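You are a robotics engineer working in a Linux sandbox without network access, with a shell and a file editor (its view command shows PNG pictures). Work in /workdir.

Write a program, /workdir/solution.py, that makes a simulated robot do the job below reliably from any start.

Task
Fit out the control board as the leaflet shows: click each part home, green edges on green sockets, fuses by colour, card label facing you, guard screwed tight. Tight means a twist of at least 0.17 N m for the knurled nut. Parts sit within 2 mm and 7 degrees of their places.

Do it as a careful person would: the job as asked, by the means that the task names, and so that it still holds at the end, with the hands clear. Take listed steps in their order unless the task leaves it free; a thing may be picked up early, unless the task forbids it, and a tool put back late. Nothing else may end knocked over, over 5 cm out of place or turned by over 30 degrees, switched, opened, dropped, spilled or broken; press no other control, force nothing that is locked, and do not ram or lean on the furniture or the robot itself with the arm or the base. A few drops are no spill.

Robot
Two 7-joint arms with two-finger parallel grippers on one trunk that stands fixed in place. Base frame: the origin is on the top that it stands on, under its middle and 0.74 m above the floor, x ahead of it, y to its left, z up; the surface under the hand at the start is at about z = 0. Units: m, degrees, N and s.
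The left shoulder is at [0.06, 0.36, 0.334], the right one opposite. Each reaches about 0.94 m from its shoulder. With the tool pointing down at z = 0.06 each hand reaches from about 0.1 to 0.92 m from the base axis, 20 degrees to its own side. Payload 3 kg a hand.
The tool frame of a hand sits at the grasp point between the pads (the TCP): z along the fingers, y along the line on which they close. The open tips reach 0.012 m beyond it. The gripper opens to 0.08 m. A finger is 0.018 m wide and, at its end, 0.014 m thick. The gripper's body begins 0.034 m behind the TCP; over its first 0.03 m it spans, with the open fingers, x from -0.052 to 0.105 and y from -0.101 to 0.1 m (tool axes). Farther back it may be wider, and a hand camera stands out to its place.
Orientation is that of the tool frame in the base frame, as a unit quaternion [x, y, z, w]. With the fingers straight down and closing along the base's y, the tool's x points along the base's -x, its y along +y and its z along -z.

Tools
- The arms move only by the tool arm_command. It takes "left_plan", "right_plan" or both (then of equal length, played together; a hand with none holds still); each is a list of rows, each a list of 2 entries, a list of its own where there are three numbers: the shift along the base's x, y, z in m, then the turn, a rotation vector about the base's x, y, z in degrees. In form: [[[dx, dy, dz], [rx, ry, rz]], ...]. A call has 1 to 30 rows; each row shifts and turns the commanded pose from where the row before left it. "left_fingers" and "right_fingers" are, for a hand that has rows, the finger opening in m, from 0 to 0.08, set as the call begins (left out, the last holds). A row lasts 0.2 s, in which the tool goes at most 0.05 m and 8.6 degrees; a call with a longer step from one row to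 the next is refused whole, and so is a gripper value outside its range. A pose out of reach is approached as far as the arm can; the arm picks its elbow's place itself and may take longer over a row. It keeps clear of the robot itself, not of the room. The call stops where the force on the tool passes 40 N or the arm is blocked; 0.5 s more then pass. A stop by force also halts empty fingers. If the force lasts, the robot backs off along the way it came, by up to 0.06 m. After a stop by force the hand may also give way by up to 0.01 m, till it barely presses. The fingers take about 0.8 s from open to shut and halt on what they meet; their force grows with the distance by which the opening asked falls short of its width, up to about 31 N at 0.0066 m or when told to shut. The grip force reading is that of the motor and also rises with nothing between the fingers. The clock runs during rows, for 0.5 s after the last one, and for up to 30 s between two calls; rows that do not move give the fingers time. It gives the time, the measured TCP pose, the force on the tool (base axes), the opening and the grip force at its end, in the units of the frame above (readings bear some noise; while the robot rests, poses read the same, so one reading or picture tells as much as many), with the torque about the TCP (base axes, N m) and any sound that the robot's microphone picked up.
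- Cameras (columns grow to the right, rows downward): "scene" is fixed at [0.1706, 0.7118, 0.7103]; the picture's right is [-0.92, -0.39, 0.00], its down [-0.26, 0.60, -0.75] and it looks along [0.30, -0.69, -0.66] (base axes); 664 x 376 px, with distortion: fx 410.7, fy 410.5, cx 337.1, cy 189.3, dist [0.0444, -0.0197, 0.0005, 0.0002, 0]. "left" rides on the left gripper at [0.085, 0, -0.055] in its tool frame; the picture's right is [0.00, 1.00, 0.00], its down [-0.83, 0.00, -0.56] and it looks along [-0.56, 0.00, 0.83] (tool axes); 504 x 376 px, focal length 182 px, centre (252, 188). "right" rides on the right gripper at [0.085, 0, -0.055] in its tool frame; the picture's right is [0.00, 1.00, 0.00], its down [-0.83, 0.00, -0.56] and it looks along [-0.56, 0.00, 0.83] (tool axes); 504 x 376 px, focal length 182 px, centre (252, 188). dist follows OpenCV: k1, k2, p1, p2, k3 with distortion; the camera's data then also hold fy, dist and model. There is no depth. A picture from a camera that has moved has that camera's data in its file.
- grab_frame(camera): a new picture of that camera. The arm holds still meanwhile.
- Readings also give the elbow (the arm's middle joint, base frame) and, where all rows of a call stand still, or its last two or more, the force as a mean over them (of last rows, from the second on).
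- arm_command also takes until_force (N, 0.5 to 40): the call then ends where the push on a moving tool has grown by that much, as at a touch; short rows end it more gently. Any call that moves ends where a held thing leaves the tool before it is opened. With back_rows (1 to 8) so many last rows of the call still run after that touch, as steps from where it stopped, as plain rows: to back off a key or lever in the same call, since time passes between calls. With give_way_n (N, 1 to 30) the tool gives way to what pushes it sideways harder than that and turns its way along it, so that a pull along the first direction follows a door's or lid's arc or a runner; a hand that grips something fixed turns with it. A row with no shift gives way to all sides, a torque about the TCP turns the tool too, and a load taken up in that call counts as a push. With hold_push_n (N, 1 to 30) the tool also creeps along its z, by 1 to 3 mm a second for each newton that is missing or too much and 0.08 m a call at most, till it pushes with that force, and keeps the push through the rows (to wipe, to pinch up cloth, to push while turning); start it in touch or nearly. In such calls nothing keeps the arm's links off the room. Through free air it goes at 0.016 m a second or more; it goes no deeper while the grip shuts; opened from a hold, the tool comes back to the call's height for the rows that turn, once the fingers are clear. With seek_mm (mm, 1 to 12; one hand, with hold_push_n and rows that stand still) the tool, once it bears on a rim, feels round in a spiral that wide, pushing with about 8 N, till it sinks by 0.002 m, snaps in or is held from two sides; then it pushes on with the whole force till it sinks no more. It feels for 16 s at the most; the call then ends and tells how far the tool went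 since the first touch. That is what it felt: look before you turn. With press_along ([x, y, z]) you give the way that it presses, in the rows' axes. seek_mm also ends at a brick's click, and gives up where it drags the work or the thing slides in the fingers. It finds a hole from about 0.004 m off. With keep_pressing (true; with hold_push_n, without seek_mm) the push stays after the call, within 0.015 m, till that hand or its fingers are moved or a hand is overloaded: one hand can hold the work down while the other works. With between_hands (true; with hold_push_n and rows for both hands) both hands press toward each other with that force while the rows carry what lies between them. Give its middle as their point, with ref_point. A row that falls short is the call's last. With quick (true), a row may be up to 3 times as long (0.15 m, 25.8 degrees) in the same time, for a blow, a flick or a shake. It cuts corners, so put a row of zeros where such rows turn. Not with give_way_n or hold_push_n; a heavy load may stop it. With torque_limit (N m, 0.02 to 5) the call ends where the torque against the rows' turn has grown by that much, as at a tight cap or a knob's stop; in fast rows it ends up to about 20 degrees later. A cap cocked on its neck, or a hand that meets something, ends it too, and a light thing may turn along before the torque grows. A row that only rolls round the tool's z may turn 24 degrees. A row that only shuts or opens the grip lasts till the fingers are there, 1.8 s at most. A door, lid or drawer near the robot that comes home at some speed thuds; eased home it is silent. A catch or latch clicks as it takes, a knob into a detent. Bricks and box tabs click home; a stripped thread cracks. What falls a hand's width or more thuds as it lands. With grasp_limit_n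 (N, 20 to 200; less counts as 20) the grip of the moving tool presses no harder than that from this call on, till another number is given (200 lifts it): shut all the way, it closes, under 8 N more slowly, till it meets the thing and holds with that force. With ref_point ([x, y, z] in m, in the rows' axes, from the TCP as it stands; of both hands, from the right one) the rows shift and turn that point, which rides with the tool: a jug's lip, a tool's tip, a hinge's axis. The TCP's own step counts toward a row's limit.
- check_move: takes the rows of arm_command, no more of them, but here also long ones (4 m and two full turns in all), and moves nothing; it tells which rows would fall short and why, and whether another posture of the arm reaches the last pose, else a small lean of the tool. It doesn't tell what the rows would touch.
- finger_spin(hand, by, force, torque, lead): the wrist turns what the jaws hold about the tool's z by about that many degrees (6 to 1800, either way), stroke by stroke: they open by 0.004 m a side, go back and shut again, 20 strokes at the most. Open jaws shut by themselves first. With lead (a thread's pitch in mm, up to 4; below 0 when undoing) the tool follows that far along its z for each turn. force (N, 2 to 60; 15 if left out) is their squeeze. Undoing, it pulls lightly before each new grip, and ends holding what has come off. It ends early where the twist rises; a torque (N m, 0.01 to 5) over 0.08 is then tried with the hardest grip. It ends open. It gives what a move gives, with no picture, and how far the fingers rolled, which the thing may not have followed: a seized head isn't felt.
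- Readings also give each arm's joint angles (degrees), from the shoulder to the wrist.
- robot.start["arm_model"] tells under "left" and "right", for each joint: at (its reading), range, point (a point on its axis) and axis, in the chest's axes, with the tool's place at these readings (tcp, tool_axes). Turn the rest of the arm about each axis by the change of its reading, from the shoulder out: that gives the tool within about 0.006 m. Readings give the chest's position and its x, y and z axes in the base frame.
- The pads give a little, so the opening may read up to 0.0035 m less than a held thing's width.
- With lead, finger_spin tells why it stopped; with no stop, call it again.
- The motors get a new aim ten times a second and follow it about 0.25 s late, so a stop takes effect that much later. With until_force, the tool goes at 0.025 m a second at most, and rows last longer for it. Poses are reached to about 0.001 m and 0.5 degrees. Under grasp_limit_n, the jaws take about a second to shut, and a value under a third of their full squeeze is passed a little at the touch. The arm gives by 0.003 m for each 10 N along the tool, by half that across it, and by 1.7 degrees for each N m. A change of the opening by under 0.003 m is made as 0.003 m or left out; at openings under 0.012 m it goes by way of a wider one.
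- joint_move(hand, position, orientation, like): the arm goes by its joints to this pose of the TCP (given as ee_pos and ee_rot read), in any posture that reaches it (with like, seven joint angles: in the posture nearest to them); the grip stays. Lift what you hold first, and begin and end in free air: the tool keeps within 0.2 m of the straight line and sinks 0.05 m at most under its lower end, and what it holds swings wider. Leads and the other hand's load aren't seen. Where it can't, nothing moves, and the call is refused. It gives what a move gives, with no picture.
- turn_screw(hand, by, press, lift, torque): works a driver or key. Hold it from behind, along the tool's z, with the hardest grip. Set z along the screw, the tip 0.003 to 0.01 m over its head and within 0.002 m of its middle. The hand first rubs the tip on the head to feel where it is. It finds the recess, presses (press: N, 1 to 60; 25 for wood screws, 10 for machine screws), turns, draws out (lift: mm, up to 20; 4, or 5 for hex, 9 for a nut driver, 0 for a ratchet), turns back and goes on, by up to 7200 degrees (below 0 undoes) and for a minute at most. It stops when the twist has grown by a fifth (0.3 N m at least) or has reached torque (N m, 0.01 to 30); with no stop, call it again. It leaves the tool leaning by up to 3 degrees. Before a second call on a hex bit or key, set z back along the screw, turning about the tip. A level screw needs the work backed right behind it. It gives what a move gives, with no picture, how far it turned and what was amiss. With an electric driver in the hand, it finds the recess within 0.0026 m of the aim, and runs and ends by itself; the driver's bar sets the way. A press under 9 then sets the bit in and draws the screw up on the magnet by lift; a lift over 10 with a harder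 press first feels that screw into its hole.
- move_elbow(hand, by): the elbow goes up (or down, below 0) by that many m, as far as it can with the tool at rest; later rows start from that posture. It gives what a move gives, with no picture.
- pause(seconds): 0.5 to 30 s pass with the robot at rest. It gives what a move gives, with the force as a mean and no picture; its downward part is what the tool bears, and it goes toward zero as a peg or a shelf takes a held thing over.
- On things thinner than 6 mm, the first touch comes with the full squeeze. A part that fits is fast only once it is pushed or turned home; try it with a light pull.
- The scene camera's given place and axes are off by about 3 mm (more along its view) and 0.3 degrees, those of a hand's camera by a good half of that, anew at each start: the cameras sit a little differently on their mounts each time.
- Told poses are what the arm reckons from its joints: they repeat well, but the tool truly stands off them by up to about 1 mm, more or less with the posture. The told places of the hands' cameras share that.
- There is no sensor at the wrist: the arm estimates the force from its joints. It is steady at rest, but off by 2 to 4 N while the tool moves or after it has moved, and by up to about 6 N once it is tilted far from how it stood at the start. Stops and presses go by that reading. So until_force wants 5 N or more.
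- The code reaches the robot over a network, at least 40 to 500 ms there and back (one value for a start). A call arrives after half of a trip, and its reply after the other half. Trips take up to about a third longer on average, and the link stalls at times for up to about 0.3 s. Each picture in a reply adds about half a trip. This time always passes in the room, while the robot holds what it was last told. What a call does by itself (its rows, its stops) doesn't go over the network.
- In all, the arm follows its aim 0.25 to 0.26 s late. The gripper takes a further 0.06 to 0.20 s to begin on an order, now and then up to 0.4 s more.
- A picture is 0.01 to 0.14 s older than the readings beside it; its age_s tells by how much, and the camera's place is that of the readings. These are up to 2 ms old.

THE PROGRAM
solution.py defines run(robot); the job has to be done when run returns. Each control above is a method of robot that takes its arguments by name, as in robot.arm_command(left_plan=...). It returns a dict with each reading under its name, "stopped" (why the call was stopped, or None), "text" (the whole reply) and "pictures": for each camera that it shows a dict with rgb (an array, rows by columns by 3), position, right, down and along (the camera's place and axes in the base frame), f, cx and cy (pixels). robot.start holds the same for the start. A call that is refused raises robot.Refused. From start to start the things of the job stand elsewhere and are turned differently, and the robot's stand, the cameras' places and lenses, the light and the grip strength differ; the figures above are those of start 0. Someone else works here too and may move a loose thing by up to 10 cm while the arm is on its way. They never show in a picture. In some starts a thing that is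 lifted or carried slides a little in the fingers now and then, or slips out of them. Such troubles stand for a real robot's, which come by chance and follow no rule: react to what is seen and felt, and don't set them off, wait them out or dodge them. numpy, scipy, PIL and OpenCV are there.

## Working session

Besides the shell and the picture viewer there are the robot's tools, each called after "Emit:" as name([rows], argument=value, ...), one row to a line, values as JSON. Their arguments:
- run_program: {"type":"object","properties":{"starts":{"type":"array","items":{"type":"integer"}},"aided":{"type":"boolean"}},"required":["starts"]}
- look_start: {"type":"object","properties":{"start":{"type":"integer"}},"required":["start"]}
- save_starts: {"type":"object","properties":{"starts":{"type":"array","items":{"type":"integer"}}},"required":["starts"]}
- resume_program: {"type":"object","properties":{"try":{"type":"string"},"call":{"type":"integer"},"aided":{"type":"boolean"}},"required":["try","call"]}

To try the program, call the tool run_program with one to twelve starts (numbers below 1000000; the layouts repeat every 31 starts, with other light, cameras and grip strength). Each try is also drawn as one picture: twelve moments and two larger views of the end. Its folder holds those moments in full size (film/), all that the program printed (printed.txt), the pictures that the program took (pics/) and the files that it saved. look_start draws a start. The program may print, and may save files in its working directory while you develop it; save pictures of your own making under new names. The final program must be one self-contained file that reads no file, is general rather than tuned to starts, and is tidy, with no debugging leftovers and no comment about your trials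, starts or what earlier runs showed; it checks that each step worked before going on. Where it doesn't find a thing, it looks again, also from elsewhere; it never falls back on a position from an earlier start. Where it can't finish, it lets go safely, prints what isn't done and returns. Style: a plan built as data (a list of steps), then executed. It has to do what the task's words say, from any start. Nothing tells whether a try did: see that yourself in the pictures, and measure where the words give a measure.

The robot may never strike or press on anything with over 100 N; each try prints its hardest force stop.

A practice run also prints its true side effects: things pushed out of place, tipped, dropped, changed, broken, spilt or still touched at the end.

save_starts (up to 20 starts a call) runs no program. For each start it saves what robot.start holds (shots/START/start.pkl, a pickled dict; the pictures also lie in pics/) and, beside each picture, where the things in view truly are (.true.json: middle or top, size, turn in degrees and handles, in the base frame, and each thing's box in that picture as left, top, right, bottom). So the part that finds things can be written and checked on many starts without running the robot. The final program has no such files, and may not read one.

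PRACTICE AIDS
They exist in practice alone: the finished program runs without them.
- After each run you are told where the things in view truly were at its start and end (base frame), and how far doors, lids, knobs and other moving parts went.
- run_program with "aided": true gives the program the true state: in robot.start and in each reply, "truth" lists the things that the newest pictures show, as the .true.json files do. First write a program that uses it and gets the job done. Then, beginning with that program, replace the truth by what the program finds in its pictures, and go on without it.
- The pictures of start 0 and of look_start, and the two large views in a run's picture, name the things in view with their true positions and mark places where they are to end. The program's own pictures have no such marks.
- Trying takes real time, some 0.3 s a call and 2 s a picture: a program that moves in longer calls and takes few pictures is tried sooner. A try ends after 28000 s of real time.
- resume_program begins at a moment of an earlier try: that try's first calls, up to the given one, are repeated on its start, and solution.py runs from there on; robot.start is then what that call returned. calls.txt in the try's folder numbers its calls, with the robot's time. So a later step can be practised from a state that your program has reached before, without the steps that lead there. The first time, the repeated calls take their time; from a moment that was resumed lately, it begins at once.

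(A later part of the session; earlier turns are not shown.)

```bash
cd /workdir && cat src/g_arms.py src/h_planning.py
```

```text
# ---------------------------------------------------------------- the arms' reach

SIDES = {'left': 1, 'right': -1}
OTHER = {'left': 'right', 'right': 'left'}
SENSES = {'left': np.array([-1, 1, -1, 1, -1, 1, -1.0]), 'right': np.ones(7)}
LIMITS = np.array([[-164, 164], [-99, 99], [-164, 164], [6, 174], [-164, 164], [-33, 179], [-209, 119.0]])
UPPER_ARM, FOREARM, WRIST = np.array([[0.0825, 0, 0.316], [-0.0825, 0, 0.384], [-0.088, 0, 0.207]])


def shoulder(hand):
    return np.array([0.06, 0.36 * SIDES[hand], 0.334])


def rest_pose(hand):
    return Pose((0.24, 0.71 * SIDES[hand], 0.33), Rz(60 * SIDES[hand]) @ DOWN)


def postures(hand, pose):
    """The joint angles with which the arm reaches the pose, for every degree of the last joint."""
    q7 = np.arange(*LIMITS[6]) * SENSES[hand][6]
    R6 = pose.R @ Rz(-q7)
    reach = pose.p - R6 @ WRIST - shoulder(hand)
    a, b = norm(UPPER_ARM), norm(FOREARM)
    bend = ((reach ** 2).sum(1) - a * a - b * b) / (2 * a * b)
    q4 = np.degrees(np.arccos(bend.clip(-1, 1)) + np.arcsin(UPPER_ARM[0] / a) - np.arcsin(FOREARM[0] / b))
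    in4, in6 = FOREARM + Ry(-q4) @ UPPER_ARM, np.einsum('nji,nj->ni', R6, reach)
    sine = -in6[:, 1] / in4[:, 0]
    real = (abs(bend) < 1) & (abs(sine) < 1)
    q4, q7, R6, in4, in6, roll = q4[real], q7[real], R6[real], in4[real], in6[real], np.degrees(np.arcsin(sine[real]))
    found = []
    for q5 in (roll, np.copysign(180, roll) - roll):
        q6 = np.degrees(np.arctan2(in4[:, 0] * np.cos(np.radians(q5)), in4[:, 2]) - np.arctan2(in6[:, 0], in6[:, 2]))
        q6 = (q6 + 107) % 360 - 107
        R3 = R6 @ Ry(-q6) @ Rz(-q5) @ Ry(-q4)
        for s in (1, -1):
            q1, q3 = np.degrees(np.arctan2(s * R3[:, [1, 2], [2, 1]], s * R3[:, [0, 2], [2, 0]] * [1, -1])).T
            found.append(np.stack([q1, s * np.degrees(np.arccos(R3[:, 2, 2].clip(-1, 1))), q3, q4, q5, q6, q7], 1))
    found = np.vstack(found) * SENSES[hand]
    return found[((found > LIMITS[:, 0]) & (found < LIMITS[:, 1])).all(1)]


def strain(q):
    """How far postures are from an easy one, with the elbow up and every joint well inside its range."""
    spare = np.minimum(q - LIMITS[:, 0], LIMITS[:, 1] - q)
    cramped = np.maximum([15, 15, 15, 12, 30, 55, 25] - spare, 0) ** 2 @ [1, 1, 1, 2, 0.3, 0.15, 0.4]
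    return cramped + q ** 2 @ [0.002, 0.002, 0.01, 0, 0.006, 0, 0]


def easiest(hand, pose, near=None):
    """The posture that the arm will take at the pose, coming from near; None if the pose is out of reach."""
    found = postures(hand, pose)
    if not len(found):
        return None
    return found[np.argmin(strain(found) + (0 if near is None else 0.3 * ((found - near) ** 2).sum(1)))]


def arm_balls(hand, q):
    """Balls round the wrist and the forearm."""
    q = q * SENSES[hand]
    R3 = Rz(q[0]) @ Ry(q[1]) @ Rz(q[2])
    elbow = shoulder(hand) + R3 @ UPPER_ARM
    wrist = elbow + R3 @ Ry(q[3]) @ FOREARM
    flange = wrist + R3 @ Ry(q[3]) @ Rz(q[4]) @ Ry(q[5]) @ (WRIST * [1, 0, 0])
    return np.c_[np.vstack([flange, np.linspace(wrist, elbow, 6)]), np.full(7, 0.068)]


@functools.lru_cache(maxsize=None)
def hand_balls(millimetres):
    """The hand at that opening, with a margin that is slight round the fingers."""
    return balls_in(hand_blocks(millimetres * MM)) * [1, 1, 1, 1.2]


def attitude(R):
    """The tool's turn about the vertical, and its lean from straight down as a rotation vector."""
    axis = np.cross(-Z, R[:, 2])
    lean = unit(axis) * np.degrees(np.arctan2(norm(axis), -R[2, 2]))
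    return heading(-turn_by(-lean) @ R), lean


def line(start, goal, step=0.04, turn_step=8.0):
    """The poses after start on the straight way to goal, no more than a row apart."""
    shift, turn = goal.p - start.p, turn_between(start.R, goal.R)
    count = int(np.ceil(max(norm(shift) / step, norm(turn) / turn_step, 1e-6)))
    return [Pose(start.p + s * shift, turn_by(s * turn) @ start.R) for s in np.arange(1, count + 1) / count]


def arch(hand, start, goal, level, bulge, long_way):
    """The poses from start up to a level, round the shoulder and down to goal, the tool turning either way round."""
    ends = []
    for pose in (start, goal):
        x, y, _ = pose.p - shoulder(hand)
        yaw, lean = attitude(pose.R)
        ends.append([np.arctan2(y, x), np.hypot(x, y), max(pose.p[2], level), yaw, *lean])
    change = np.subtract(ends[1], ends[0])
    change[3] = (change[3] + 180) % 360 - 180
    change[3] -= long_way * np.copysign(360, change[3])
    for count in itertools.count(1):
        shares = np.linspace(0, 1, count + 1)
        values = ends[0] + shares[:, None] * change
        radii = values[:, 1] + bulge * np.sin(np.pi * shares)
        points = np.c_[shoulder(hand)[:2] + np.c_[np.cos(values[:, 0]), np.sin(values[:, 0])] * radii[:, None], values[:, 2]]
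        if np.linalg.norm(np.diff(points, axis=0), axis=1).max() < 0.045 and np.hypot(change[3], norm(change[4:])) < 7.6 * count:
            break
    top = [Pose(p, turn_by(v[4:]) @ Rz(v[3]) @ DOWN) for p, v in zip(points, values)]
    return line(start, top[0]) + top[1:] + line(top[-1], goal, 0.03)


def routes(hand, q, start, goal, balls, blocks):
    """The ways from start to goal on which the hand, its load and the forearm stay clear, the likeliest first."""
    ends = clearances(carried(balls, [start, goal]), blocks)
    found = []
    for level, bulge, long_way in itertools.product((0.0, 0.13, 0.22, 0.32, 0.4), (0, 0.1, -0.08), (0, 1)):
        path = arch(hand, start, goal, level, bulge, long_way)
        off = np.array([[norm(pose.p - end.p) + 0.002 * norm(turn_between(pose.R, end.R)) for end in (start, goal)]
                        for pose in path])
        needed = np.minimum((ends + 0.15 * off).min(1) - 0.002, 0.022)
        if (clearances(carried(balls, path), blocks) < needed).any():
            continue
        chain = [q]
        for pose in path:
            chain.append(easiest(hand, pose, chain[-1]))
            if chain[-1] is None:
                break
        else:
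            chain = np.array(chain)
            tight = np.maximum(-clearances(np.array([arm_balls(hand, q) for q in chain[1:]]), blocks).min(), 0)
            jump = np.maximum(abs(np.diff(chain, axis=0)).max() - 30, 0)
            cost = 3 * len(path) + 0.3 * strain(chain[1:]).max() + strain(chain[-1]) + 10 * jump + 2e4 * tight
            if tight < 0.015:
                found.append((cost, path))
    return [path for _, path in sorted(found, key=lambda item: item[0])]


# ---------------------------------------------------------------- driving the arms

class Setback(Exception):
    """A step did not go as planned."""


class Lost(Setback):
    """A part is not where it was taken to be."""


def rows_through(start, poses):
    return [[(b.p - a.p).tolist(), turn_between(a.R, b.R).tolist()] for a, b in zip([start] + poses, poses)]


STILL = [[0.0, 0.0, 0.0], [0.0, 0.0, 0.0]]


class Arm:
    """One arm with its hand camera. load is what it holds, with its pose in the tool frame."""

    def __init__(self, robot, readings, hand):
        self.robot, self.readings, self.hand = robot, readings, hand
        self.load = self.grasp = self.restful = None
        self.mount, self.white = np.zeros(3), np.full(3, 128.0)

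    def read(self, name):
        return np.array(self.readings[f'{self.hand}_{name}'], float)

    @property
    def pose(self):
        return Pose(self.read('ee_pos'), Rotation.from_quat(self.read('ee_rot')).as_matrix())

    @property
    def opening(self):
        return float(self.read('opening'))

    @property
    def held(self):
        """The load as it now stands in the base frame."""
        return Thing(self.load.kind, self.pose @ self.load.pose)

    @property
    def heard_click(self):
        return any(line.startswith('heard') and ('snap' in line or 'click' in line) for line in self.readings['text'].split('\n'))

    def is_at(self, pose, within=0.004):
        return norm(self.pose.p - pose.p) < within and norm(turn_between(self.pose.R, pose.R)) < 2.5

    def balls(self, opening=None):
        balls = hand_balls(round(max(self.opening, opening or 0) / MM))
        return np.vstack([balls, balls_in(self.load.blocks)]) if self.load else balls

    def blocks(self):
        """The hand, its load and the forearm as an obstacle."""
        hand = hand_blocks(self.opening) + (self.load.blocks if self.load else [])
        return placed(hand, self.pose) + [Block(Pose(ball[:3]), np.array([0, 0, 0.05]), 0.055)
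                                          for ball in arm_balls(self.hand, self.read('joint angles'))]

    def play(self, rows, fingers=None, **options):
        """Plays the rows and tells why they were stopped, if they were. Raises Lost if the load is gone."""
        if fingers is not None:
            options[self.hand + '_fingers'] = float(np.clip(fingers, 0, 0.08))
        for first in range(0, len(rows), 30):
            self.readings.update(self.robot.arm_command(**{self.hand + '_plan': rows[first:first + 30]}, **options))
            if self.readings['stopped']:
                break
        if self.load and self.opening < min(0.4 * self.grasp.width, self.grasp.width - MM):
            name, self.load = self.load.kind.name, None
            raise Lost(f'the {name} slipped out of the {self.hand} hand')
        return self.readings['stopped']

    def can_follow(self, path):
        keys = path[::-1][::int(np.ceil(len(path) / 30))][::-1]
        try:
            reply = self.robot.check_move(**{self.hand + '_plan': rows_through(self.pose, keys)})
        except self.robot.Refused:
            return False
        return f'{self.hand} hand would fall short' not in reply

    def follow(self, path, fingers=None, **options):
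        return self.play(rows_through(self.pose, path), fingers, **options)

    def move_to(self, goal, step=0.02, **options):
        return self.follow(line(self.pose, goal, step), **options)

    def shift(self, vector, step=0.01, **options):
        """Shifts the commanded pose, which under load lies beyond the measured one."""
        return self.move_to(self.pose.shifted(vector), step, **options)

    def feel_to(self, goal, force=6):
        """Moves slowly toward the goal and tells whether it met something."""
        return bool(self.move_to(goal, 0.0025, until_force=force))

    def roll(self, degrees, sink=0.0, **options):
        """Turns the hand counterclockwise about the vertical through its TCP."""
        count = int(abs(degrees) // 23) + 1
        return self.play([[[0, 0, -sink / count], [0, 0, degrees / count]]] * count, **options)

    def rolled_from(self, tool):
        """How far the hand has turned clockwise from that pose."""
        return (heading(tool.R) - heading(self.pose.R) + 30) % 360 - 30

    def set_fingers(self, opening):
        self.play([STILL], opening)

    def hold(self, load, grasp, restful):
        """Notes what the hand now holds, and an attitude in which that can be put down."""
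        self.load, self.grasp, self.restful = load, grasp, restful

    def release(self, by):
        self.load = None
        self.set_fingers(max(self.grasp.width + by, 0.014))

    def swing_to(self, pose, posture):
        """Goes by the joints, and tells whether it could."""
        quaternion = Rotation.from_matrix(pose.R).as_quat().tolist()
        like = {} if posture is None else {'like': posture.tolist()}
        try:
            self.readings.update(self.robot.joint_move(hand=self.hand, position=pose.p.tolist(), orientation=quaternion, **like))
        except self.robot.Refused:
            return False
        return True

    def picture(self):
        return self.robot.grab_frame(camera=self.hand)['pictures'][self.hand]

    def look(self):
        return hand_view(self.picture(), self.opening, self.mount, self.white)


# ---------------------------------------------------------------- choosing how to handle a part

HOVER = 0.06            # how far the hand stands back from a part to look at it
LIFT = 0.017            # the straight lift that frees a part from its slot
SPARE = 0.012           # how much wider than a part the jaws open
AWKWARD = 700           # the effort above which a part had better be moved to another spot first
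NEVER = float('inf')


@dataclass(eq=False)
class Way:
    """How a loose part gets into a hand that can put it in its place, or first to a handier spot."""
    cost: float
    thing: Thing
    hand: str
    grasp: Grasp
    meeting: Pose = None        # the part's pose when it is passed on
    second: Grasp = None        # how the other hand then takes it
    aside: Pose = None          # the part's pose when it is put down again


def cheapest(ways, count):
    return sorted((way for way in ways if way.cost < NEVER), key=lambda way: way.cost)[:count]


def approach(tool):
    """The poses at which a hand looks at a part, takes it and lifts it free."""
    return [tool.backed(HOVER), tool.backed(HOVER / 2), tool, tool.raised(LIFT), tool.backed(HOVER).raised(LIFT)]


def rough_grasps(thing):
    """Grasps with level jaws, from every side, good enough to move the thing to another spot."""
    corners, R = thing.pose @ thing.kind.corners, thing.pose.R
    level = R[:, np.argmin(abs(R[2]))]
    turns = [Rz(yaw + heading(level[:, None])) for yaw in ROUND]
    widths = np.array([np.ptp(corners @ turn[:, 1]) for turn in turns])
    for turn, width in zip(turns, widths):
        if width < 1.3 * widths.min() + 2 * MM:
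            across = corners @ turn[:, 1]
            middle = thing.middle + turn[:, 1] * (across.min() + width / 2 - thing.middle @ turn[:, 1])
            for tilt in (0, 15, -15, -30):
                tool = Pose(middle, turn @ Ry(tilt) @ DOWN).backed(7 * MM)
                tool = tool.raised(max(0, corners[:, 2].min() - carried(hand_balls(30), [tool])[0, :, 2].min() + 4 * MM))
                yield Grasp(thing.pose.inverse() @ tool, width, 2 * abs(tilt) + 15 * (width - widths.min()) / MM)


@functools.lru_cache(maxsize=None)
def can_pass(first, second):
    """Whether one hand can come up and take a part in the second grasp while the other holds it in the first."""
    coming = carried(hand_balls(round((second.width + SPARE) / MM)), [second.pose.backed(d) for d in (0, 0.01, 0.03)])
    return clearances(coming, placed(hand_blocks(first.width + SPARE / 2), first.pose)).min() > -0.003


@functools.lru_cache(maxsize=None)
def meetings(hand, first, second):
    """The part's poses at which both arms are at ease passing it on, the easiest first."""
    a, b = first.pose.R[:, 2], second.pose.R[:, 2]
    across = unit(b - a) * SIDES[hand]
    ahead = unit(np.cross(across, 0.01 * second.pose.R[:, 0] - a - b))
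    between = Pose(second.pose.p, np.array([ahead, across, np.cross(ahead, across)]).T).inverse()
    rolls = (0, -20, -40) if a @ b > -0.7 else (0, -90, 90, 180)
    found = []
    for x, y, z, yaw, roll in itertools.product((0.28, 0.36, 0.44), np.arange(-0.24, 0.25, 0.08), (0.13, 0.2),
                                                (-30, 0, 30), rolls):
        pose = Pose((x, y, z), Rz(yaw) @ Ry(roll)) @ between
        both = [easiest(hand, pose @ first.pose), easiest(OTHER[hand], pose @ second.pose)]
        if all(q is not None for q in both):
            found.append((sum(map(strain, both)) + 500 * (z - 0.13), pose))
    return sorted(found, key=lambda item: item[0])


class Planner:
    """Chooses hands, grasps and meeting places from what is known of the table."""

    def __init__(self, table):
        self.table = table
        self.barred = []            # (hand, pose) that the arm turned out not to reach
        self.known = {}

    def effort(self, hand, poses, opening, without=None):
        """How awkward it is for the hand to go through the poses; NEVER if it can't."""
        if any(side == hand and norm(bar.p - pose.p) < 0.02 and norm(turn_between(bar.R, pose.R)) < 10
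               for side, bar in self.barred for pose in poses):
            return NEVER
        blocks, balls = self.table.blocks(without), carried(hand_balls(round(opening / MM)), poses)
        gap = clearances(balls, blocks).min()
        if gap < 0 or clearances(balls, TABLE_TOP).min() < -0.5 * MM:
            return NEVER
        chain = [None]
        for pose in poses:
            chain.append(easiest(hand, pose, chain[-1]))
            if chain[-1] is None:
                return NEVER
        arm_gap = clearances(np.array([arm_balls(hand, q) for q in chain[1:]]), blocks + TABLE_TOP).min()
        if arm_gap < -0.01:
            return NEVER
        return strain(np.array(chain[1:])).max() + 1e4 * max(0.012 - gap, 0) + 1e4 * max(0.015 - arm_gap, 0)

    def eased(self, thing, grasp):
        """The grasp, raised by a little if the fingertips need it to clear what the thing lies on."""
        tool = thing.pose @ grasp.pose
        if tool.R[2, 2] > -0.65 or abs(tool.R[2, 1]) > 0.45:
            return None
        rises = [tool.raised(rise) for rise in np.arange(0, 3.1, 0.5) * MM]
        balls = carried(hand_balls(round((grasp.width + SPARE) / MM)), rises)
        free = np.flatnonzero(clearances(balls, self.table.blocks(thing) + TABLE_TOP) > 0)
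        return Grasp(thing.pose.inverse() @ rises[free[0]], grasp.width, grasp.cost + 10 * free[0]) if len(free) else None

    def taking(self, hand, thing, grasp):
        return grasp.cost + self.effort(hand, approach(thing.pose @ grasp.pose), grasp.width + SPARE, thing)

    def seating(self, hand, grip, width, step):
        """(effort, seat): the best turn with which the part fits its place, when it is at grip in the hand."""
        if step.kind is NUT:
            effort, start, _ = self.stroke(hand, step)
            return effort, step.seat @ Pose(R=Rz(heading(self.table.board.pose.R.T @ start @ grip.R)))
        found = []
        for yaw in step.kind.yaws:
            seat = step.seat @ Pose(R=Rz(yaw))
            home = self.table.board.pose @ seat @ grip.inverse()
            key = (hand, step.name, *np.round(home.R.ravel() * 20))
                self.known[key] = self.effort(hand, [home.raised(step.rim + 0.02), home.raised(0.003)], width + SPARE / 2)
            found.append((self.known[key], seat))
        return min(found, key=lambda item: item[0])

    def fitting(self, hand, grasp, step):
        return self.seating(hand, grasp.pose.inverse(), grasp.width, step)[0]

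    def stroke(self, hand, step):
        """(effort, the tool's axes at the start, degrees) of the best clockwise stroke that the hand can make on a nut."""
        if (hand, step.name) not in self.known:
            grasp = NUT.fitting[0]
            tools = [(self.table.board.pose @ step.seat @ grasp.pose).turned(Rz(-yaw)) for yaw in ROUND]
            efforts = [self.effort(hand, [tool.raised(step.rim + 0.02), tool], grasp.width + SPARE) for tool in tools]
            rolls = [easiest(hand, tool)[6] if effort < NEVER else 0 for tool, effort in zip(tools, efforts)]
            found = []
            for first, count in itertools.product(range(len(ROUND)), (4, 8, 12, 16)):
                passed = np.arange(first, first + count + 1) % len(ROUND)
                wraps = abs(np.diff(np.take(rolls, passed))).max() > 60
                effort = NEVER if wraps else np.take(efforts, passed).max() + 2400 / count - 150
                found.append((effort, tools[first].R, count * ROUND[1]))
            self.known[hand, step.name] = min(found, key=lambda item: item[0])
        return self.known[hand, step.name]

    def meeting(self, hand, first, second):
        """(effort, the part's pose) of the best place to pass it on; over the bare table if that is as easy."""
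        key = (hand, first, second)
            best = (NEVER, None)
            for least, pose in meetings(hand, first, second):
                if least > best[0]:
                    break
                over_board = (abs(self.table.board.pose.inverse() @ pose.p - (-0.03, 0, 0))[:2] < (0.11, 0.15)).all()
                effort = 120 * over_board + 500 * (pose.p[2] - 0.13) + sum(
                    self.effort(side, [(pose @ g.pose).backed(HOVER), pose @ g.pose], g.width + SPARE)
                    for side, g in ((hand, first), (OTHER[hand], second)))
                best = min(best, (effort, pose), key=lambda item: item[0])
            self.known[key] = best

    def direct_ways(self, thing, step):
        """The ways in which one hand takes the thing and seats it, or passes it to the other hand for that."""
        kind = thing.kind
        for grasp in kind.fitting + kind.passing:
            eased = self.eased(thing, grasp)
            for hand in SIDES if eased else ():
                cost = self.taking(hand, thing, eased)
                if cost < NEVER and grasp in kind.fitting:
                    yield Way(cost + self.fitting(hand, grasp, step), thing, hand, eased)
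                for second in kind.fitting if cost < NEVER and grasp in kind.passing else ():
                    if can_pass(grasp, second) and (onward := self.fitting(OTHER[hand], second, step)) < NEVER:
                        effort, pose = self.meeting(hand, grasp, second)
                        yield Way(cost + second.cost + 0.5 * effort + onward, thing, hand, eased, pose, second)

    def free_poses(self, thing, count):
        """Poses on the bare table that differ from the thing's own by a turn about the vertical."""
        return [thing.kind.lying(Rz(yaw) @ thing.pose.R, spot)
                for spot in self.table.free_spots(thing.middle, count) for yaw in range(0, 360, 30)]

    def putting(self, hand, pose, grasp):
        return self.effort(hand, approach((pose @ grasp.pose).raised(0.004)), grasp.width + SPARE)

    def spare_pose(self, arm):
        """Where the arm best puts down a load that it can't seat."""
        grasp = Grasp(arm.load.pose.inverse(), arm.grasp.width)
        poses = self.free_poses(Thing(arm.load.kind, Pose(arm.pose.p, arm.restful)), 8)
        return min(poses, key=lambda pose: self.putting(arm.hand, pose, grasp) + 300 * norm(pose.p - (0.34, 0, 0)))

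    def detours(self, thing, step):
        """The ways in which a hand moves the thing to a spot from which there is a direct way."""
        eased = list(filter(None, (self.eased(thing, grasp) for grasp in rough_grasps(thing))))
        first = [way for hand in SIDES
                 for way in cheapest([Way(self.taking(hand, thing, grasp), thing, hand, grasp) for grasp in eased], 3)]
        moves = [Way(way.cost + self.putting(way.hand, pose, way.grasp), thing, way.hand, way.grasp, aside=pose)
                 for pose in self.free_poses(thing, 8) for way in first]
        onward = {}
        for way in cheapest(moves, 150):
            key = tuple(way.aside.p) if thing.kind is NUT else way.aside
            if key not in onward:
                onward[key] = min((w.cost for w in self.direct_ways(Thing(thing.kind, way.aside), step)), default=NEVER)
            yield replace(way, cost=way.cost + onward[key] + 150)

    def best_way(self, step):
        """The easiest way to get one of the loose parts of the step's kind to its place, or None."""
        things = [thing for thing in self.table.loose if thing.kind is step.kind]
        ways = cheapest([way for thing in things for way in self.direct_ways(thing, step)], 1)
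        if step.kind is not CARD and (not ways or ways[0].cost > AWKWARD):
            for thing in [way.thing for way in ways] or things:
                ways += cheapest(self.detours(thing, step), 1)
        return next(iter(cheapest(ways, 1)), None)

    def bar(self, hand, pose):
        self.barred.append((hand, pose))
        self.known.clear()
```

```bash
cd /workdir && cat src/i_work.py; cat hook.py
```

```text
# ---------------------------------------------------------------- the work

LOOKOUTS = [                    # camera places (x, y to the hand's own side, z), for a first and for a further look
    [(0.40, 0.42, 0.38), (0.40, 0.15, 0.38), (0.26, 0.15, 0.27), (0.27, 0.42, 0.27)],
    [(0.44, 0.28, 0.39), (0.33, 0.28, 0.25), (0.33, 0.06, 0.25), (0.22, 0.20, 0.23)]]
LOOKING_DOWN = Ry(34.2) @ DOWN
TRIES = 6
PITCH = 1 * MM                  # of the studs' thread


class Fitter:
    """Carries out the steps with both arms."""

    def __init__(self, robot):
        readings = dict(robot.start)
        self.arms = {hand: Arm(robot, readings, hand) for hand in SIDES}
        self.table = Table()
        self.planner = Planner(self.table)
        self.looks = 0          # how many sets of lookouts the present knowledge comes from

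    # getting about

    def travel(self, arm, goal, fingers=None, then=()):
        """Takes the hand through free air to the goal, provided that it can go on from there through the poses."""
        for attempt in range(2):
            blocks = self.table.blocks() + TABLE_TOP + self.arms[OTHER[arm.hand]].blocks()
            for path in routes(arm.hand, arm.read('joint angles'), arm.pose, goal, arm.balls(fingers), blocks)[:4]:
                if arm.can_follow(path + list(then)):
                    stopped = arm.follow(path, fingers)
                    if arm.is_at(goal):
                        return
                    if stopped:
                        self.looks = 0
                        raise Setback(f'the {arm.hand} arm was stopped on its way')
                    break
            if attempt or not self.unwind(arm, goal):
                break
        self.planner.bar(arm.hand, goal)
        raise Setback(f'the {arm.hand} hand does not get to {np.round(goal.p, 2)}')

    def unwind(self, arm, goal):
        """Takes the arm, high above everything, into the easiest posture on its way to the goal."""
        high = Pose((0.36, 0.30 * SIDES[arm.hand], 0.40), goal.R)
        arm.move_to(arm.pose.raised(max(0.36 - arm.pose.p[2], 0)), 0.03)
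        return arm.swing_to(high, easiest(arm.hand, high, easiest(arm.hand, goal)))

    def rest(self, arm):
        if not arm.is_at(rest_pose(arm.hand), 0.02):
            self.travel(arm, rest_pose(arm.hand))

    def clear_for(self, arm):
        self.rest(self.arms[OTHER[arm.hand]])

    # looking

    def survey(self, wanted):
        """Looks the table over from above; when called again at once, from further places too."""
        views = []
        self.looks = min(self.looks + 1, len(LOOKOUTS))
        for arm in sorted(self.arms.values(), key=lambda arm: arm.is_at(rest_pose(arm.hand), 0.02)):
            pictures = []
            for x, y, z in itertools.chain(*LOOKOUTS[:self.looks]):
                self.travel(arm, Pose((x, y * SIDES[arm.hand], z) - LOOKING_DOWN @ CAMERA.p, LOOKING_DOWN), 0.08)
                pictures.append(arm.picture())
            arm.mount, arm.white = mount_shift(pictures), table_colour(pictures)
            views += [hand_view(picture, arm.opening, arm.mount, arm.white) for picture in pictures]
            self.rest(arm)
        self.table.survey(views, wanted)
        self.planner.known.clear()

    def look_again(self, arm, thing):
        """The loose thing as the hand's camera now shows it, at or near the place where it was."""
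        view = self.table.prepare(arm.look())
        level, context = self.table.support(thing.middle)
        context += joined(*[other.mesh for other in self.table.loose + [self.table.board] if other is not thing])
        spread = LEANING if level and thing.kind is not CARD else LYING
        seen = best_first(refined([view], guess, spread, context=context) for guess in either_way(thing))[0]
        if seen.share < 0.5 and thing.kind in SMALL_KINDS:
            found = recognised([view], [thing.kind], thing.middle, level, context, 0.025)
            seen = max(filter(None, (seen, found)), key=lambda fit: fit.amount)
        if not believed(seen):
            raise Lost(f'the {thing.kind.name} is no longer where it was')
        self.table.loose[self.table.loose.index(thing)] = seen
        return seen

    # taking, passing and putting down

    def fetch(self, step):
        """Gets a part of the step's kind into a hand that can seat it, and gives that arm."""
        for _ in range(5):
            way = self.planner.best_way(step)
            if not way:
                raise Lost(f'no {step.kind.name} is found within reach')
            arm = self.arms[way.hand]
            if not self.take(arm, way.thing, way.grasp):
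                continue
            if way.aside:
                self.put_down(arm, way.aside)
            else:
                return self.pass_on(arm, way) if way.meeting else arm
        raise Setback(f'the {step.kind.name} does not come to hand')

    def take(self, arm, thing, grasp):
        """Takes the thing up, unless a closer look shows it lying otherwise than was thought."""
        hover, *onward = approach(thing.pose @ grasp.pose)
        self.clear_for(arm)
        self.travel(arm, hover, grasp.width + SPARE, onward)
        seen = self.look_again(arm, thing)
        if norm(seen.middle - thing.middle) > 0.006 or norm(turn_between(seen.pose.R, thing.pose.R)) > 10:
            return False
        grasp = self.planner.eased(seen, grasp) or grasp
        tool = seen.pose @ grasp.pose
        arm.follow(line(arm.pose, tool.backed(0.04), 0.012) + line(tool.backed(0.04), tool.backed(0.025)))
        self.reach_in(arm, tool, seen)
        arm.set_fingers(0)
        if not grasp.width * 0.7 - MM < arm.opening < grasp.width + 4 * MM or arm.opening < 0.5 * MM:
            arm.set_fingers(grasp.width + SPARE)
            arm.move_to(tool.backed(HOVER))
            raise Lost(f'the {arm.hand} hand did not get hold of the {thing.kind.name}')
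        self.table.loose.remove(seen)
        arm.hold(Thing(seen.kind, grasp.pose.inverse()), grasp, seen.pose.R)
        lifted = arm.pose.raised(LIFT)
        arm.follow(line(arm.pose, lifted, 0.005) + line(lifted, lifted.backed(HOVER), 0.015))
        return True

    def reach_in(self, arm, tool, thing):
        """Lowers the open fingers round the thing; where they must come close to its support, they feel for that."""
        tips = carried(hand_balls(round(arm.opening / MM)), [tool])
        close = clearances(tips, self.table.blocks(thing) + TABLE_TOP)[0] < 1.2 * MM
        met = arm.feel_to(tool.raised(-0.003 * close))
        if met and arm.pose.p[2] - tool.p[2] > 0.003:
            arm.move_to(tool.backed(HOVER))
            raise Lost(f'the {arm.hand} hand met something on its way to the {thing.kind.name}')
        if close:
            arm.shift(Z * (0.7 * MM if met else 0.003))

    def put_down(self, arm, pose):
        """Sets the load down at the pose and draws the hand back."""
        tool = pose @ arm.load.pose.inverse()
        self.travel(arm, tool.backed(HOVER).raised(LIFT), then=[tool.raised(LIFT), tool])
        arm.move_to(tool.raised(0.010), 0.015)
        arm.feel_to(tool.raised(-0.004))
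        self.table.loose.append(Thing(arm.load.kind, pose))
        arm.release(SPARE)
        arm.move_to(tool.backed(HOVER), 0.015)

    def pass_on(self, giver, way):
        """Holds the load out for the other hand to take, and gives that arm."""
        taker, second = self.arms[OTHER[giver.hand]], way.second
        offered = way.meeting @ way.grasp.pose
        self.travel(giver, offered, then=[offered.backed(HOVER)])
        self.inspect_load(giver)
        tool = giver.held.pose @ second.pose
        self.travel(taker, tool.backed(0.045), second.width + SPARE, [tool])
        try:
            seen = self.look_at_offer(taker, giver)
            tool = Pose(seen.middle - giver.held.middle) @ tool
            taker.move_to(tool.backed(0.018), 0.012)
            if taker.feel_to(tool) and norm(taker.pose.p - tool.p) > 0.002:
                raise Setback('the hands met while passing a part')
            taker.set_fingers(0)
            if not max(second.width - 3 * MM, 0.5 * MM) < taker.opening < second.width + 2 * MM:
                taker.set_fingers(second.width + SPARE)
                raise Setback(f'the {taker.hand} hand did not get hold of the {seen.kind.name}')
        except Setback:
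            taker.move_to(tool.backed(HOVER), 0.015)
            raise
        grip = second.pose.inverse() @ Pose(R=np.round(giver.held.pose.R.T @ seen.pose.R))
        taker.hold(Thing(seen.kind, grip), second, UPRIGHT)
        giver.release(SPARE)
        giver.move_to(giver.pose.backed(HOVER), 0.015)
        self.rest(giver)
        return taker

    def look_at_offer(self, taker, giver):
        """The part that the giver holds out, as the taker's camera shows it."""
        view = taker.look()
        pads = pads_mesh(giver.opening).placed(giver.pose)
        return best_first(refined([view], guess, (2, 2, 2, 0.5), (2.0, 1.2, 0.8, 0.6), context=pads)
                          for guess in either_way(giver.held))[0]

    def inspect_load(self, arm, view=None, context=NOTHING):
        """Finds out how the load now sits between the pads."""
        seen = refined_in_hand(view or arm.look(), arm.load, context)
        if seen.share > 0.2:
            arm.load = seen

    # seating

    def aim(self, arm, step):
        """Hovers over the step's place, looks at it and at the load, and gives the tool's pose with the part home."""
        effort, seat = self.planner.seating(arm.hand, arm.load.pose, arm.grasp.width, step)
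        if effort == NEVER:
            raise Setback(f'the {arm.hand} hand does not reach the place')
        home = self.table.board.pose @ seat @ arm.load.pose.inverse()
        self.travel(arm, home.raised(step.rim + 0.02), then=[home])
        view = arm.look()
        seated = joined(*[thing.mesh for thing in self.table.seated])
        hidden = View(view.image, view.p, view.R, view.f, view.centre, view.blocker + arm.held.mesh + seated)
        board = refined([hidden], self.table.board, (3, 3, 1.5, 1), (1.6, 1.0, 0.6, 0.6), 2)
        self.inspect_load(arm, view, board.mesh + seated)
        return board.pose @ seat @ arm.load.pose.inverse()

    def lower(self, arm, home, step, beyond=0.002):
        """Lowers the load until it meets something, and tells how far it then is above home."""
        above = home.raised(step.rim + 0.004)
        arm.move_to(above, 0.008)
        if norm((arm.pose.p - above.p)[:2]) > 0.3 * MM:
            arm.move_to(above)
        arm.feel_to(Pose(arm.pose.p, arm.pose.R).raised(home.p[2] - beyond - arm.pose.p[2]))
        return arm.pose.p[2] - home.p[2]

    def leave(self, arm, step):
        """Lets go of the seated load and lifts the hand off."""
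        self.table.seated.append(Thing(step.kind, arm.held.pose))
        arm.release(0.008)
        arm.shift(Z * 0.05, 0.015)

    def click_home(self, arm, step):
        for _ in range(3):
            home = self.aim(arm, step)
            if self.lower(arm, home, step) > step.rim - 0.002:
                arm.play([STILL] * 3, hold_push_n=12, seek_mm=3.5, press_along=[0, 0, -1])
            if arm.heard_click or self.press(arm, home):
                return self.leave(arm, step)
            arm.shift(Z * 0.02, 0.005)
        raise Setback(f'the {step.kind.name} does not click home')

    def press(self, arm, home):
        """Presses harder and harder until the load clicks home, and then eases off."""
        free = arm.read('contact_force')[2]
        for _ in range(12):
            arm.play([[[0, 0, -0.002], STILL[1]], STILL])
            force, clicked = arm.read('contact_force')[2], arm.heard_click
            if clicked or force > 32 or arm.pose.p[2] < home.p[2] - 0.003:
                break
        arm.shift(Z * max(force - 3, 0) * 0.3 * MM, 0.005)
        return clicked

    def lay_on(self, arm, step):
        for _ in range(3):
            home = self.aim(arm, step)
            if self.lower(arm, home, step) > 0.004:
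                arm.play([STILL] * 3, hold_push_n=8, seek_mm=3.5, press_along=[0, 0, -1])
            if arm.pose.p[2] - home.p[2] < 0.003:
                return self.leave(arm, step)
            arm.shift(Z * 0.02, 0.005)
        raise Setback(f'the {step.kind.name} does not go down over the posts')

    def screw_on(self, arm, step):
        """Starts the nut on its stud and runs it down until it is tight."""
        _, _, sweep = self.planner.stroke(arm.hand, step)
        for _ in range(3):
            home = self.aim(arm, step)
            self.lower(arm, home, step)
            if self.start_thread(arm, sweep):
                break
            arm.shift(Z * 0.02, 0.005)
        else:
            raise Setback('the nut does not take on its stud')
        seat = home @ arm.load.pose
        self.table.seated.append(Thing(NUT, seat))
        arm.load = None
        try:
            self.run_down(arm, Pose(seat.p + Z * arm.grasp.pose.p[2], Rz(heading(-home.R)) @ DOWN), step.rim, sweep)
        finally:
            arm.release(SPARE)
            arm.shift(Z * 0.05, 0.015)

    def start_thread(self, arm, sweep):
        """Turns the held nut about its own axis, and tells whether it then withstands a light pull."""
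        nut, grip = arm.held.pose, arm.load.pose.inverse()
        arm.follow([nut.turned(Rz(-turn)).raised(-PITCH * turn / 360) @ grip for turn in np.arange(7.5, sweep + 1, 7.5)])
        arm.shift(Z * 0.004, 0.002)
        holds = arm.read('contact_force')[2] < -4
        if holds:
            arm.shift(Z * -0.003)
        return holds

    def run_down(self, arm, low, height, sweep):
        """Makes strokes until the twist rises twice running, and then lets a deep grip slip on the tight nut."""
        turned, firm = sweep, 0
        while firm < 2:
            if turned > 12 * 360:
                raise Setback('the nut does not get tight')
            above = max(height - PITCH * turned / 360, 0)
            self.grip_again(arm, low.raised(above))
            stopped = arm.roll(-sweep, min(PITCH * sweep / 360, above), torque_limit=0.27)
            turned, firm = turned + arm.rolled_from(low), firm + 1 if stopped else 0
        for _ in range(2):
            self.grip_again(arm, low.raised(-1.5 * MM))
            arm.roll(-min(sweep, 135))

    def grip_again(self, arm, tool):
        arm.release(SPARE)
        arm.roll(arm.rolled_from(tool))
        arm.move_to(tool)
        arm.set_fingers(0)

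    # the whole job

    def recover(self):
        """Puts down whatever is held, and takes both hands out of the way."""
        for arm in sorted(self.arms.values(), key=lambda arm: bool(arm.load)):
            try:
                if arm.load:
                    self.put_down(arm, self.planner.spare_pose(arm))
                self.rest(arm)
            except Setback as setback:
                print(setback)
                self.looks = 0

    def carry_out(self, step, wanted):
        """Does one step, with fresh looks and further tries where it goes wrong, and tells whether it is done."""
        look = not self.looks
        for _ in range(TRIES):
            try:
                if look:
                    self.survey(wanted)
                step.action(self, self.fetch(step), step)
                return True
            except Setback as setback:
                print(f'{step.name}: {setback}')
                self.recover()
                look = isinstance(setback, Lost) or not self.looks
        return False


@dataclass
class Step:
    name: str
    kind: Kind
    seat: Pose          # the part's place in the board's frame
    rim: float          # how far above that it first meets the board
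    action: callable


ACROSS = Rz(-90)        # green edges toward the green sockets, and the card's label toward the robot
PLAN = [
    *[Step(f'driver {name}', DRIVER, at(0, y, 16.5, ACROSS), 5.7 * MM, Fitter.click_home)
      for name, y in zip(('E1', 'E0', 'Z', 'Y', 'X'), DRIVER_YS)],
    Step('blue fuse', BLUE_FUSE, at(FRONT_X, BLUE_Y, 16.6, ACROSS), 6.4 * MM, Fitter.click_home),
    Step('yellow fuse', YELLOW_FUSE, at(FRONT_X, YELLOW_Y, 16.6, ACROSS), 6.4 * MM, Fitter.click_home),
    Step('wireless module', MODULE, at(FRONT_X, MODULE_Y, 16.3, ACROSS), 5.9 * MM, Fitter.click_home),
    Step('memory card', CARD, at(FRONT_X, CARD_Y, 15.2, ACROSS), 12.4 * MM, Fitter.click_home),
    Step('guard', GUARD, at(0, 0, 46, ACROSS), 16 * MM, Fitter.lay_on),
    *[Step(f'{name} nut', NUT, at(0, y, 56), 6 * MM, Fitter.screw_on) for name, y in (('right', -POST_Y), ('left', POST_Y))]]


def run(robot):
    fitter = Fitter(robot)
    for arm in fitter.arms.values():
        arm.shift((-0.03, 0, max(0.34 - arm.pose.p[2], 0)), 0.03)
    for done, step in enumerate(PLAN):
        if not fitter.carry_out(step, [later.kind for later in PLAN[done:]]):
            print('Not done:', ', '.join(later.name for later in PLAN[done:]))
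            break
    fitter.recover()


# ================= development hooks
import pickle, time, traceback, sys, builtins
np.set_printoptions(precision=4, suppress=True, linewidth=200)
_LOG = open('log.txt', 'w', buffering=1)
_S = dict(n=0, pic=0, clock=0, depth=0, truth=None, fit=None)
def log(*a): builtins.print(f"{_S['n']:4d} {_S['clock']:6.1f} " + ' ' * _S['depth'], *a, file=_LOG)
def print(*a):
    log('PRINT', *a); builtins.print(_S['n'], *a)
def _mm(p): return '[' + ' '.join(f'{v * 1e3:.1f}' for v in p) + ']'
def _att(R):
    y, l = attitude(R); return f'y{y:.0f} l{l[0]:.0f},{l[1]:.0f}'
def _d(o):
    if isinstance(o, Arm): return o.hand
    if isinstance(o, Step): return o.name
    if isinstance(o, Pose): return _mm(o.p) + _att(o.R)
    if isinstance(o, Thing): return f'{o.kind.name}{_mm(o.middle)}h{heading(o.pose.R):.0f} up{o.pose.R[2].round(2)} s{o.share:.2f}'
    if isinstance(o, Way): return f'Way({o.cost:.0f} {o.hand} {_d(o.thing)} w{o.grasp.width * 1e3:.1f} meet {_d(o.meeting)} aside {_d(o.aside)})'
    if isinstance(o, (float, np.floating)): return f'{o:.4f}'
    if isinstance(o, (bool, np.bool_, int, str)) or o is None: return str(o)
    return '.'
class Spy:
    def __init__(s, r): s.r = r; s.start = r.start; s.Refused = r.Refused; s.last = dict(r.start)
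    def __getattr__(s, name):
        def call(**k):
            _S['n'] += 1
            try: r = getattr(s.r, name)(**k)
            except s.Refused as e: log('REFUSED', name, str(e)[:200]); raise
            _S['clock'] = r.get('clock', _S['clock'])
            if name == 'grab_frame':
                c = k['camera']; _S['truth'] = r.get('truth')
                pickle.dump(dict(r['pictures'][c], truth=r.get('truth'), reads={a: b for a, b in s.last.items() if a != 'pictures'}), open(f"p{_S['n']:04d}.pkl", 'wb'))
                log('. pic', c)
            elif name == 'check_move':
                bad = [f'{a}: {b}' for a, b in r.items() if 'short' in a]
                if bad: log('. check', str(bad)[:300])
            else:
                s.last.update(r); h = k.get('hand') or ('left' if 'left_plan' in k else 'right')
                o = {a: b for a, b in k.items() if 'plan' not in a and a not in ('like', 'position', 'orientation', 'hand')}
                extra = [l for l in r['text'].split('\n') if not l.startswith(('left', 'right', 'chest', 'clock', 'stopped', 'stops so'))]
                log('.', h[0], name[:5], len(k.get(h + '_plan', ())), ' '.join(f"{a.split('_')[-1]}={b if not isinstance(b, float) else round(b, 4)}" for a, b in o.items()), '->',
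                    _d(Pose(r[h + '_ee_pos'], Rotation.from_quat(r[h + '_ee_rot']).as_matrix())), 'F', r[h + '_contact_force'], 'T', r[h + '_wrist_torque'][2], 'op', r[h + '_opening'], r[h + '_grip_force'],
                    'q', ' '.join(f'{q:.0f}' for q in r[h + '_joint angles']), (r['stopped'] or '').split(';')[0][:150], str(extra)[:300] if extra else '')
            return r
        return call
def _wrap(cls, name):
    f = getattr(cls, name)
    def g(self, *a, **k):
        log(name, *[_d(x) for x in a]); _S['depth'] += 1; t = time.process_time()
        try:
            r = f(self, *a, **k)
        finally: _S['depth'] -= 1
        if r is not None: log(name, '=', _d(r), f'cpu {time.process_time() - t:.1f}')
        if name in ('look_again', 'look_at_offer'): _err(r)
        if name == 'inspect_load': log('  load', _mm(a[0].load.pose.p - a[0].grasp.pose.inverse().p), turn_between(a[0].grasp.pose.inverse().R, a[0].load.pose.R).round(1), f's{a[0].load.share:.2f}'); _err(a[0].held)
        if name == 'survey':
            for t in self.table.things(): log('  found', _d(t))
        return r
    setattr(cls, name, g)
def _err(thing):
    if _S['truth']:
        t = min(_S['truth'], key=lambda t: norm(t['centre'] - thing.middle)); log('  TRUTH', t['name'], t['centre'], t.get('yaw'), t.get('tilt'), 'err', _mm(thing.middle - t['centre']))
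for _n in [n for n, f in vars(Fitter).items() if callable(f) and n not in ('__init__', 'clear_for', 'rest', 'grip_again')]: _wrap(Fitter, _n)
_wrap(Planner, 'best_way')
for _s in PLAN: _s.action = getattr(Fitter, _s.action.__name__)
_run = run
def run(robot):
    try: _run(Spy(robot))
    except Exception:
        log(traceback.format_exc()); builtins.print(traceback.format_exc()[-400:])
    log('END cpu', time.process_time())
```

```bash
cd /workdir && ls runs | tail -8; ls runs/021* | head -20; cat cond.py sh.sh dev.py; cat tmp/t5.py tmp/t4.py
```

```text
019_start26
019_start27
020_start28
020_start29
020_start30
021_start2
021_start26
021_start29
runs/021_start2:
calls.txt
film
film.png
log.txt
p0005.pkl
p0008.pkl
p0011.pkl
p0014.pkl
p0019.pkl
p0022.pkl
p0025.pkl
p0028.pkl
p0035.pkl
p0042.pkl
p0046.pkl
p0057.pkl
p0077.pkl
p0095.pkl
p0124.pkl
import sys,re
L=open(sys.argv[1]).read().split('\n'); a,b=(int(sys.argv[2]),int(sys.argv[3])) if len(sys.argv)>3 else (0,1e9)
out=''
for i,l in enumerate(L):
    m=re.match(r'\s*(\d+)\s+([\d.]+)\s+(.*)',l)
    if not m or not a<=int(m[1])<=b: continue
    t=m[3]; pos=re.search(r'-> (\[.*?\]y\S+ l\S+)',t)
    if t.startswith('aim ') and '=' not in t: out+=f'\n{m[1]} {t[4:]}'; st='aim'
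    elif t.startswith('load') and st=='aim': out+=' '+re.sub(r'\s+',' ',t)
    elif t.startswith('aim ='): out+=' AIM'+t[5:].split(' cpu')[0]; st=''
    elif t.startswith('lower ='): out+=' low'+t[7:14]
    elif 'n=12' in t or 'n=8' in t: out+=' SEEK'+pos[1]+(' snap' if 'heard' in t else '')
    elif t.startswith('press ='):
        p=L[i-2]; out+=' press'+t[7:9]+re.search(r'-> (\[.*?\])',p)[1]+re.search(r'F (\[.*?\])',p)[1]
    elif t.startswith('PRINT'): out+='\n   '+t
    elif t.startswith('carry_out') or t.startswith('pass_on'): st=''
    elif 'heard' in t and 'snap' not in t: out+=' HEARD'+m[1]+t[t.index('heard'):][:40]
print(out)
#!/bin/sh
# sh.sh run from to [width]
awk -v a=$2 -v b=$3 '$1>=a && $1<=b' runs/$1/log.txt | grep -v "  found " | sed -E "s/\['stops so far[^]]*\]//; s/ +/ /g; s/arm_c //; s/stopped in //; s/\((left|right) hand\)//; s/the force on the tool changed by as much.*/TOUCH/; s/ cpu [0-9.]+//; s/stepper //g" | cut -d' ' -f2,4- | cut -c1-${4:-190}
import pickle,glob,time,sys,json
sys.path.insert(0,"/workdir")
for _f in sorted(glob.glob('/workdir/src/[a-z]_*.py')): exec(compile(open(_f).read(),_f,'exec'))
np.set_printoptions(precision=3,suppress=True,linewidth=170)
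def pk(f): return pickle.load(open(f,'rb'))
_M={}
def calib(s,c):
    if (s,c) not in _M:
        P=[pk(f'/workdir/sv/{s}/x_s{k}{c}.pkl') for k in range(4)]; _M[s,c]=mount_shift(P),table_colour(P)
    return _M[s,c]
def hand_of(d): return min(('left','right'),key=lambda h:norm(np.array(d['reads'][h+'_ee_pos'])-d['position']))
def vw(f,s=2):
    d=pk(f); h=hand_of(d); return hand_view(d,d['reads'][h+'_opening'],*calib(s,h[0]))
def truth(s):
    o=[]
    for n in('s1r','s2r','s0r','s3r','s1l','s2l','s0l','s3l'):
        for t in pk(f'/workdir/sv/{s}/x_{n}.pkl')['truth']:
            if not any(t['centre']==u['centre'] for u in o): o.append(t)
    return o
def u8(x): return np.clip(x*140,0,255).astype(np.uint8)[:,:,::-1].copy()
def side(view,mesh,zoom=4,margin=8,win=None):
    w=win or view.window(mesh,margin)
    if (w[1]-w[0]).min()<3: return [np.zeros((10,10,3),np.uint8)]*3
    L=view.render(mesh,w,zoom); col=expected_colours(mesh)
    a=cv2.resize(view.crop(w),None,fx=zoom,fy=zoom,interpolation=cv2.INTER_CUBIC); b=col[L]
    e=(L//6!=np.roll(L//6,1,0))|(L//6!=np.roll(L//6,1,1)); o=a.copy(); o[e]=o[e]*0.3+np.array([1.4,0,1.4])
    return [u8(x) for x in (a,o,b)]
def sheet(ims,cols,name='/workdir/tmp/m.png'):
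    H=max(i.shape[0] for i in ims); W=max(i.shape[1] for i in ims); rows=(len(ims)+cols-1)//cols
    out=np.zeros((H*rows,W*cols,3),np.uint8)
    for k,i in enumerate(ims): out[k//cols*H:k//cols*H+i.shape[0],k%cols*W:k%cols*W+i.shape[1]]=i
    cv2.imwrite(name,out); print(out.shape)
def zoomat(v,p,r,size=380,mesh=None):
    p=np.array(p,float); c=v.project(p); k=v.f*r/((p-v.p)@v.R[2]); A=np.array([[2*k/size,0,c[0]-k-.5+k/size],[0,2*k/size,c[1]-k-.5+k/size]])
    im=cv2.warpAffine(v.image,A,(size,size),flags=cv2.INTER_CUBIC|cv2.WARP_INVERSE_MAP)
    if mesh is not None:
        z=size/2/k; w=View(im,v.p,v.R,v.f*z,(v.centre-c+k)*z); L=w.render(mesh,w.whole)//6
        e=(L!=np.roll(L,1,0))|(L!=np.roll(L,1,1)); im[e]=im[e]*0.3+np.array([1.4,0,1.4])
    return u8(im)
def yaw_of(R): return np.degrees(np.arctan2(R[1,0],R[0,0]))
def survey_views(s):
    import os
    V=[vw(f'/workdir/sv/{s}/x_s{k}{c}.pkl',s) for k in range(4) for c in 'lr']; f=f'/workdir/tmp/leaf{s}.pkl'
    if not os.path.exists(f): L=find_leaflet(V); pickle.dump((L.p,L.R),open(f,'wb'))
    L=Pose(*pk(f))
    for v in V: v.seen,v.clear=contrast(v,STAND_MESH+LEAFLET_MESH.placed(L))
    return V,L
_RM={}
def rv(run,n):
    """view of picture n of a run, with calibration from its first survey"""
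    run=glob.glob(f'/workdir/runs/{run}')[0]; d=pk(f'{run}/p{n:04d}.pkl'); h=hand_of(d)
    if (run,h) not in _RM:
        P=[p for p in map(pk,sorted(glob.glob(run+'/p[0-9]*.pkl'))[:8]) if hand_of(p)==h]; _RM[run,h]=mount_shift(P),table_colour(P)
    v=hand_view(d,d['reads'][h+'_opening'],*_RM[run,h]); v.truth=d['truth']; v.hand=h; v.reads=d['reads']; return v
def near_truth(v,p): return min(v.truth,key=lambda t:norm(np.array(t['centre'])-p))
exec(open('/workdir/dev.py').read())
K={k.name:k for k in (DRIVER,BLUE_FUSE,YELLOW_FUSE,MODULE,CARD,GUARD,NUT,BOARD,RACK,LEAFLET)}
def load_table(s):
    d=pk(f'/workdir/tmp/tb{s}.pkl'); tb=Table(); tb.clutter=[Block(Pose(p,R),h,r) for p,R,h,r in d['clutter']]
    for n,p,R in d['things']:
        t=Thing(K[n],Pose(p,R))
        if t.kind is BOARD: tb.board=t
        elif t.kind is RACK: tb.rack=t
        elif t.kind is LEAFLET: tb.leaflet=t
        else: tb.loose.append(t)
    return tb
if __name__=='__main__':
  for k in (DRIVER,BLUE_FUSE,MODULE,CARD):
    if len(sys.argv)<2: print(k.name,[[int(can_pass(a,b)) for b in k.fitting] for a in k.passing])
  for s in map(int,sys.argv[1:]):
    tb=load_table(s); pl=Planner(tb); o=f'{s}:'; t0=time.time()
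    for st in PLAN:
        for it in range(3):
            w=pl.best_way(st)
            if not w: o+=f' [{st.name} NONE]'; break
            o+=f" {st.kind.name.split()[-1][:2]}{w.hand[0].upper()}{'>' if w.meeting else '~' if w.aside else ''}{w.cost:.0f}"
            tb.loose.remove(w.thing)
            if w.aside: tb.loose.append(Thing(st.kind,w.aside))
            else: break
        tb.seated.append(Thing(st.kind,tb.board.pose@st.seat))
    print(o,'t%.0f'%(time.time()-t0),flush=True)
exec(open('/workdir/dev.py').read())
W=[DRIVER]*5+[BLUE_FUSE,YELLOW_FUSE,MODULE,CARD,GUARD,NUT,NUT]
for s in range(int(sys.argv[1]),31,int(sys.argv[2])):
    t0=time.time(); V=[vw(f'sv/{s}/x_s{k}{c}.pkl',s) for k in range(4) for c in 'lr']; T=truth(s)
    tb=Table(); tb.survey(V,W); o=f'{s} n{len(tb.loose)} clutter {len(tb.clutter)} board {tb.board.share:.2f} rack {tb.rack.share:.2f}'
    for th in tb.loose:
        t=min([t for t in T if t['name']!='slot rack'],key=lambda t:norm((t['centre']-th.middle)[:2])); e=norm((t['centre']-th.middle))*1e3
        if th.kind in(CARD,GUARD): o+=f' {th.kind.name[-5:]} {th.share:.2f}'
        if e>3.5 or th.kind.name.split()[-1] not in t['name'] or th.merit!=th.amount and th.kind is not CARD or th.share<.5: o+=f" [{th.kind.name} {t['name']} {t['centre']} e{e:.0f} tilt {np.degrees(np.arccos(th.pose.R[2,2])):.0f}/{t['tilt']} {th.share:.2f}]"
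    pickle.dump(dict(things=[(t.kind.name,t.pose.p,t.pose.R) for t in tb.things()],clutter=[(b.pose.p,b.pose.R,b.half,b.radius) for b in tb.clutter]),open(f'tmp/tb{s}.pkl','wb'))
    g=clearances(np.array([[[*t.middle,0]] for t in tb.loose]),tb.clutter,.2).min()
    print(o,'gap %.3f t %.0f'%(g,time.time()-t0),flush=True)
```

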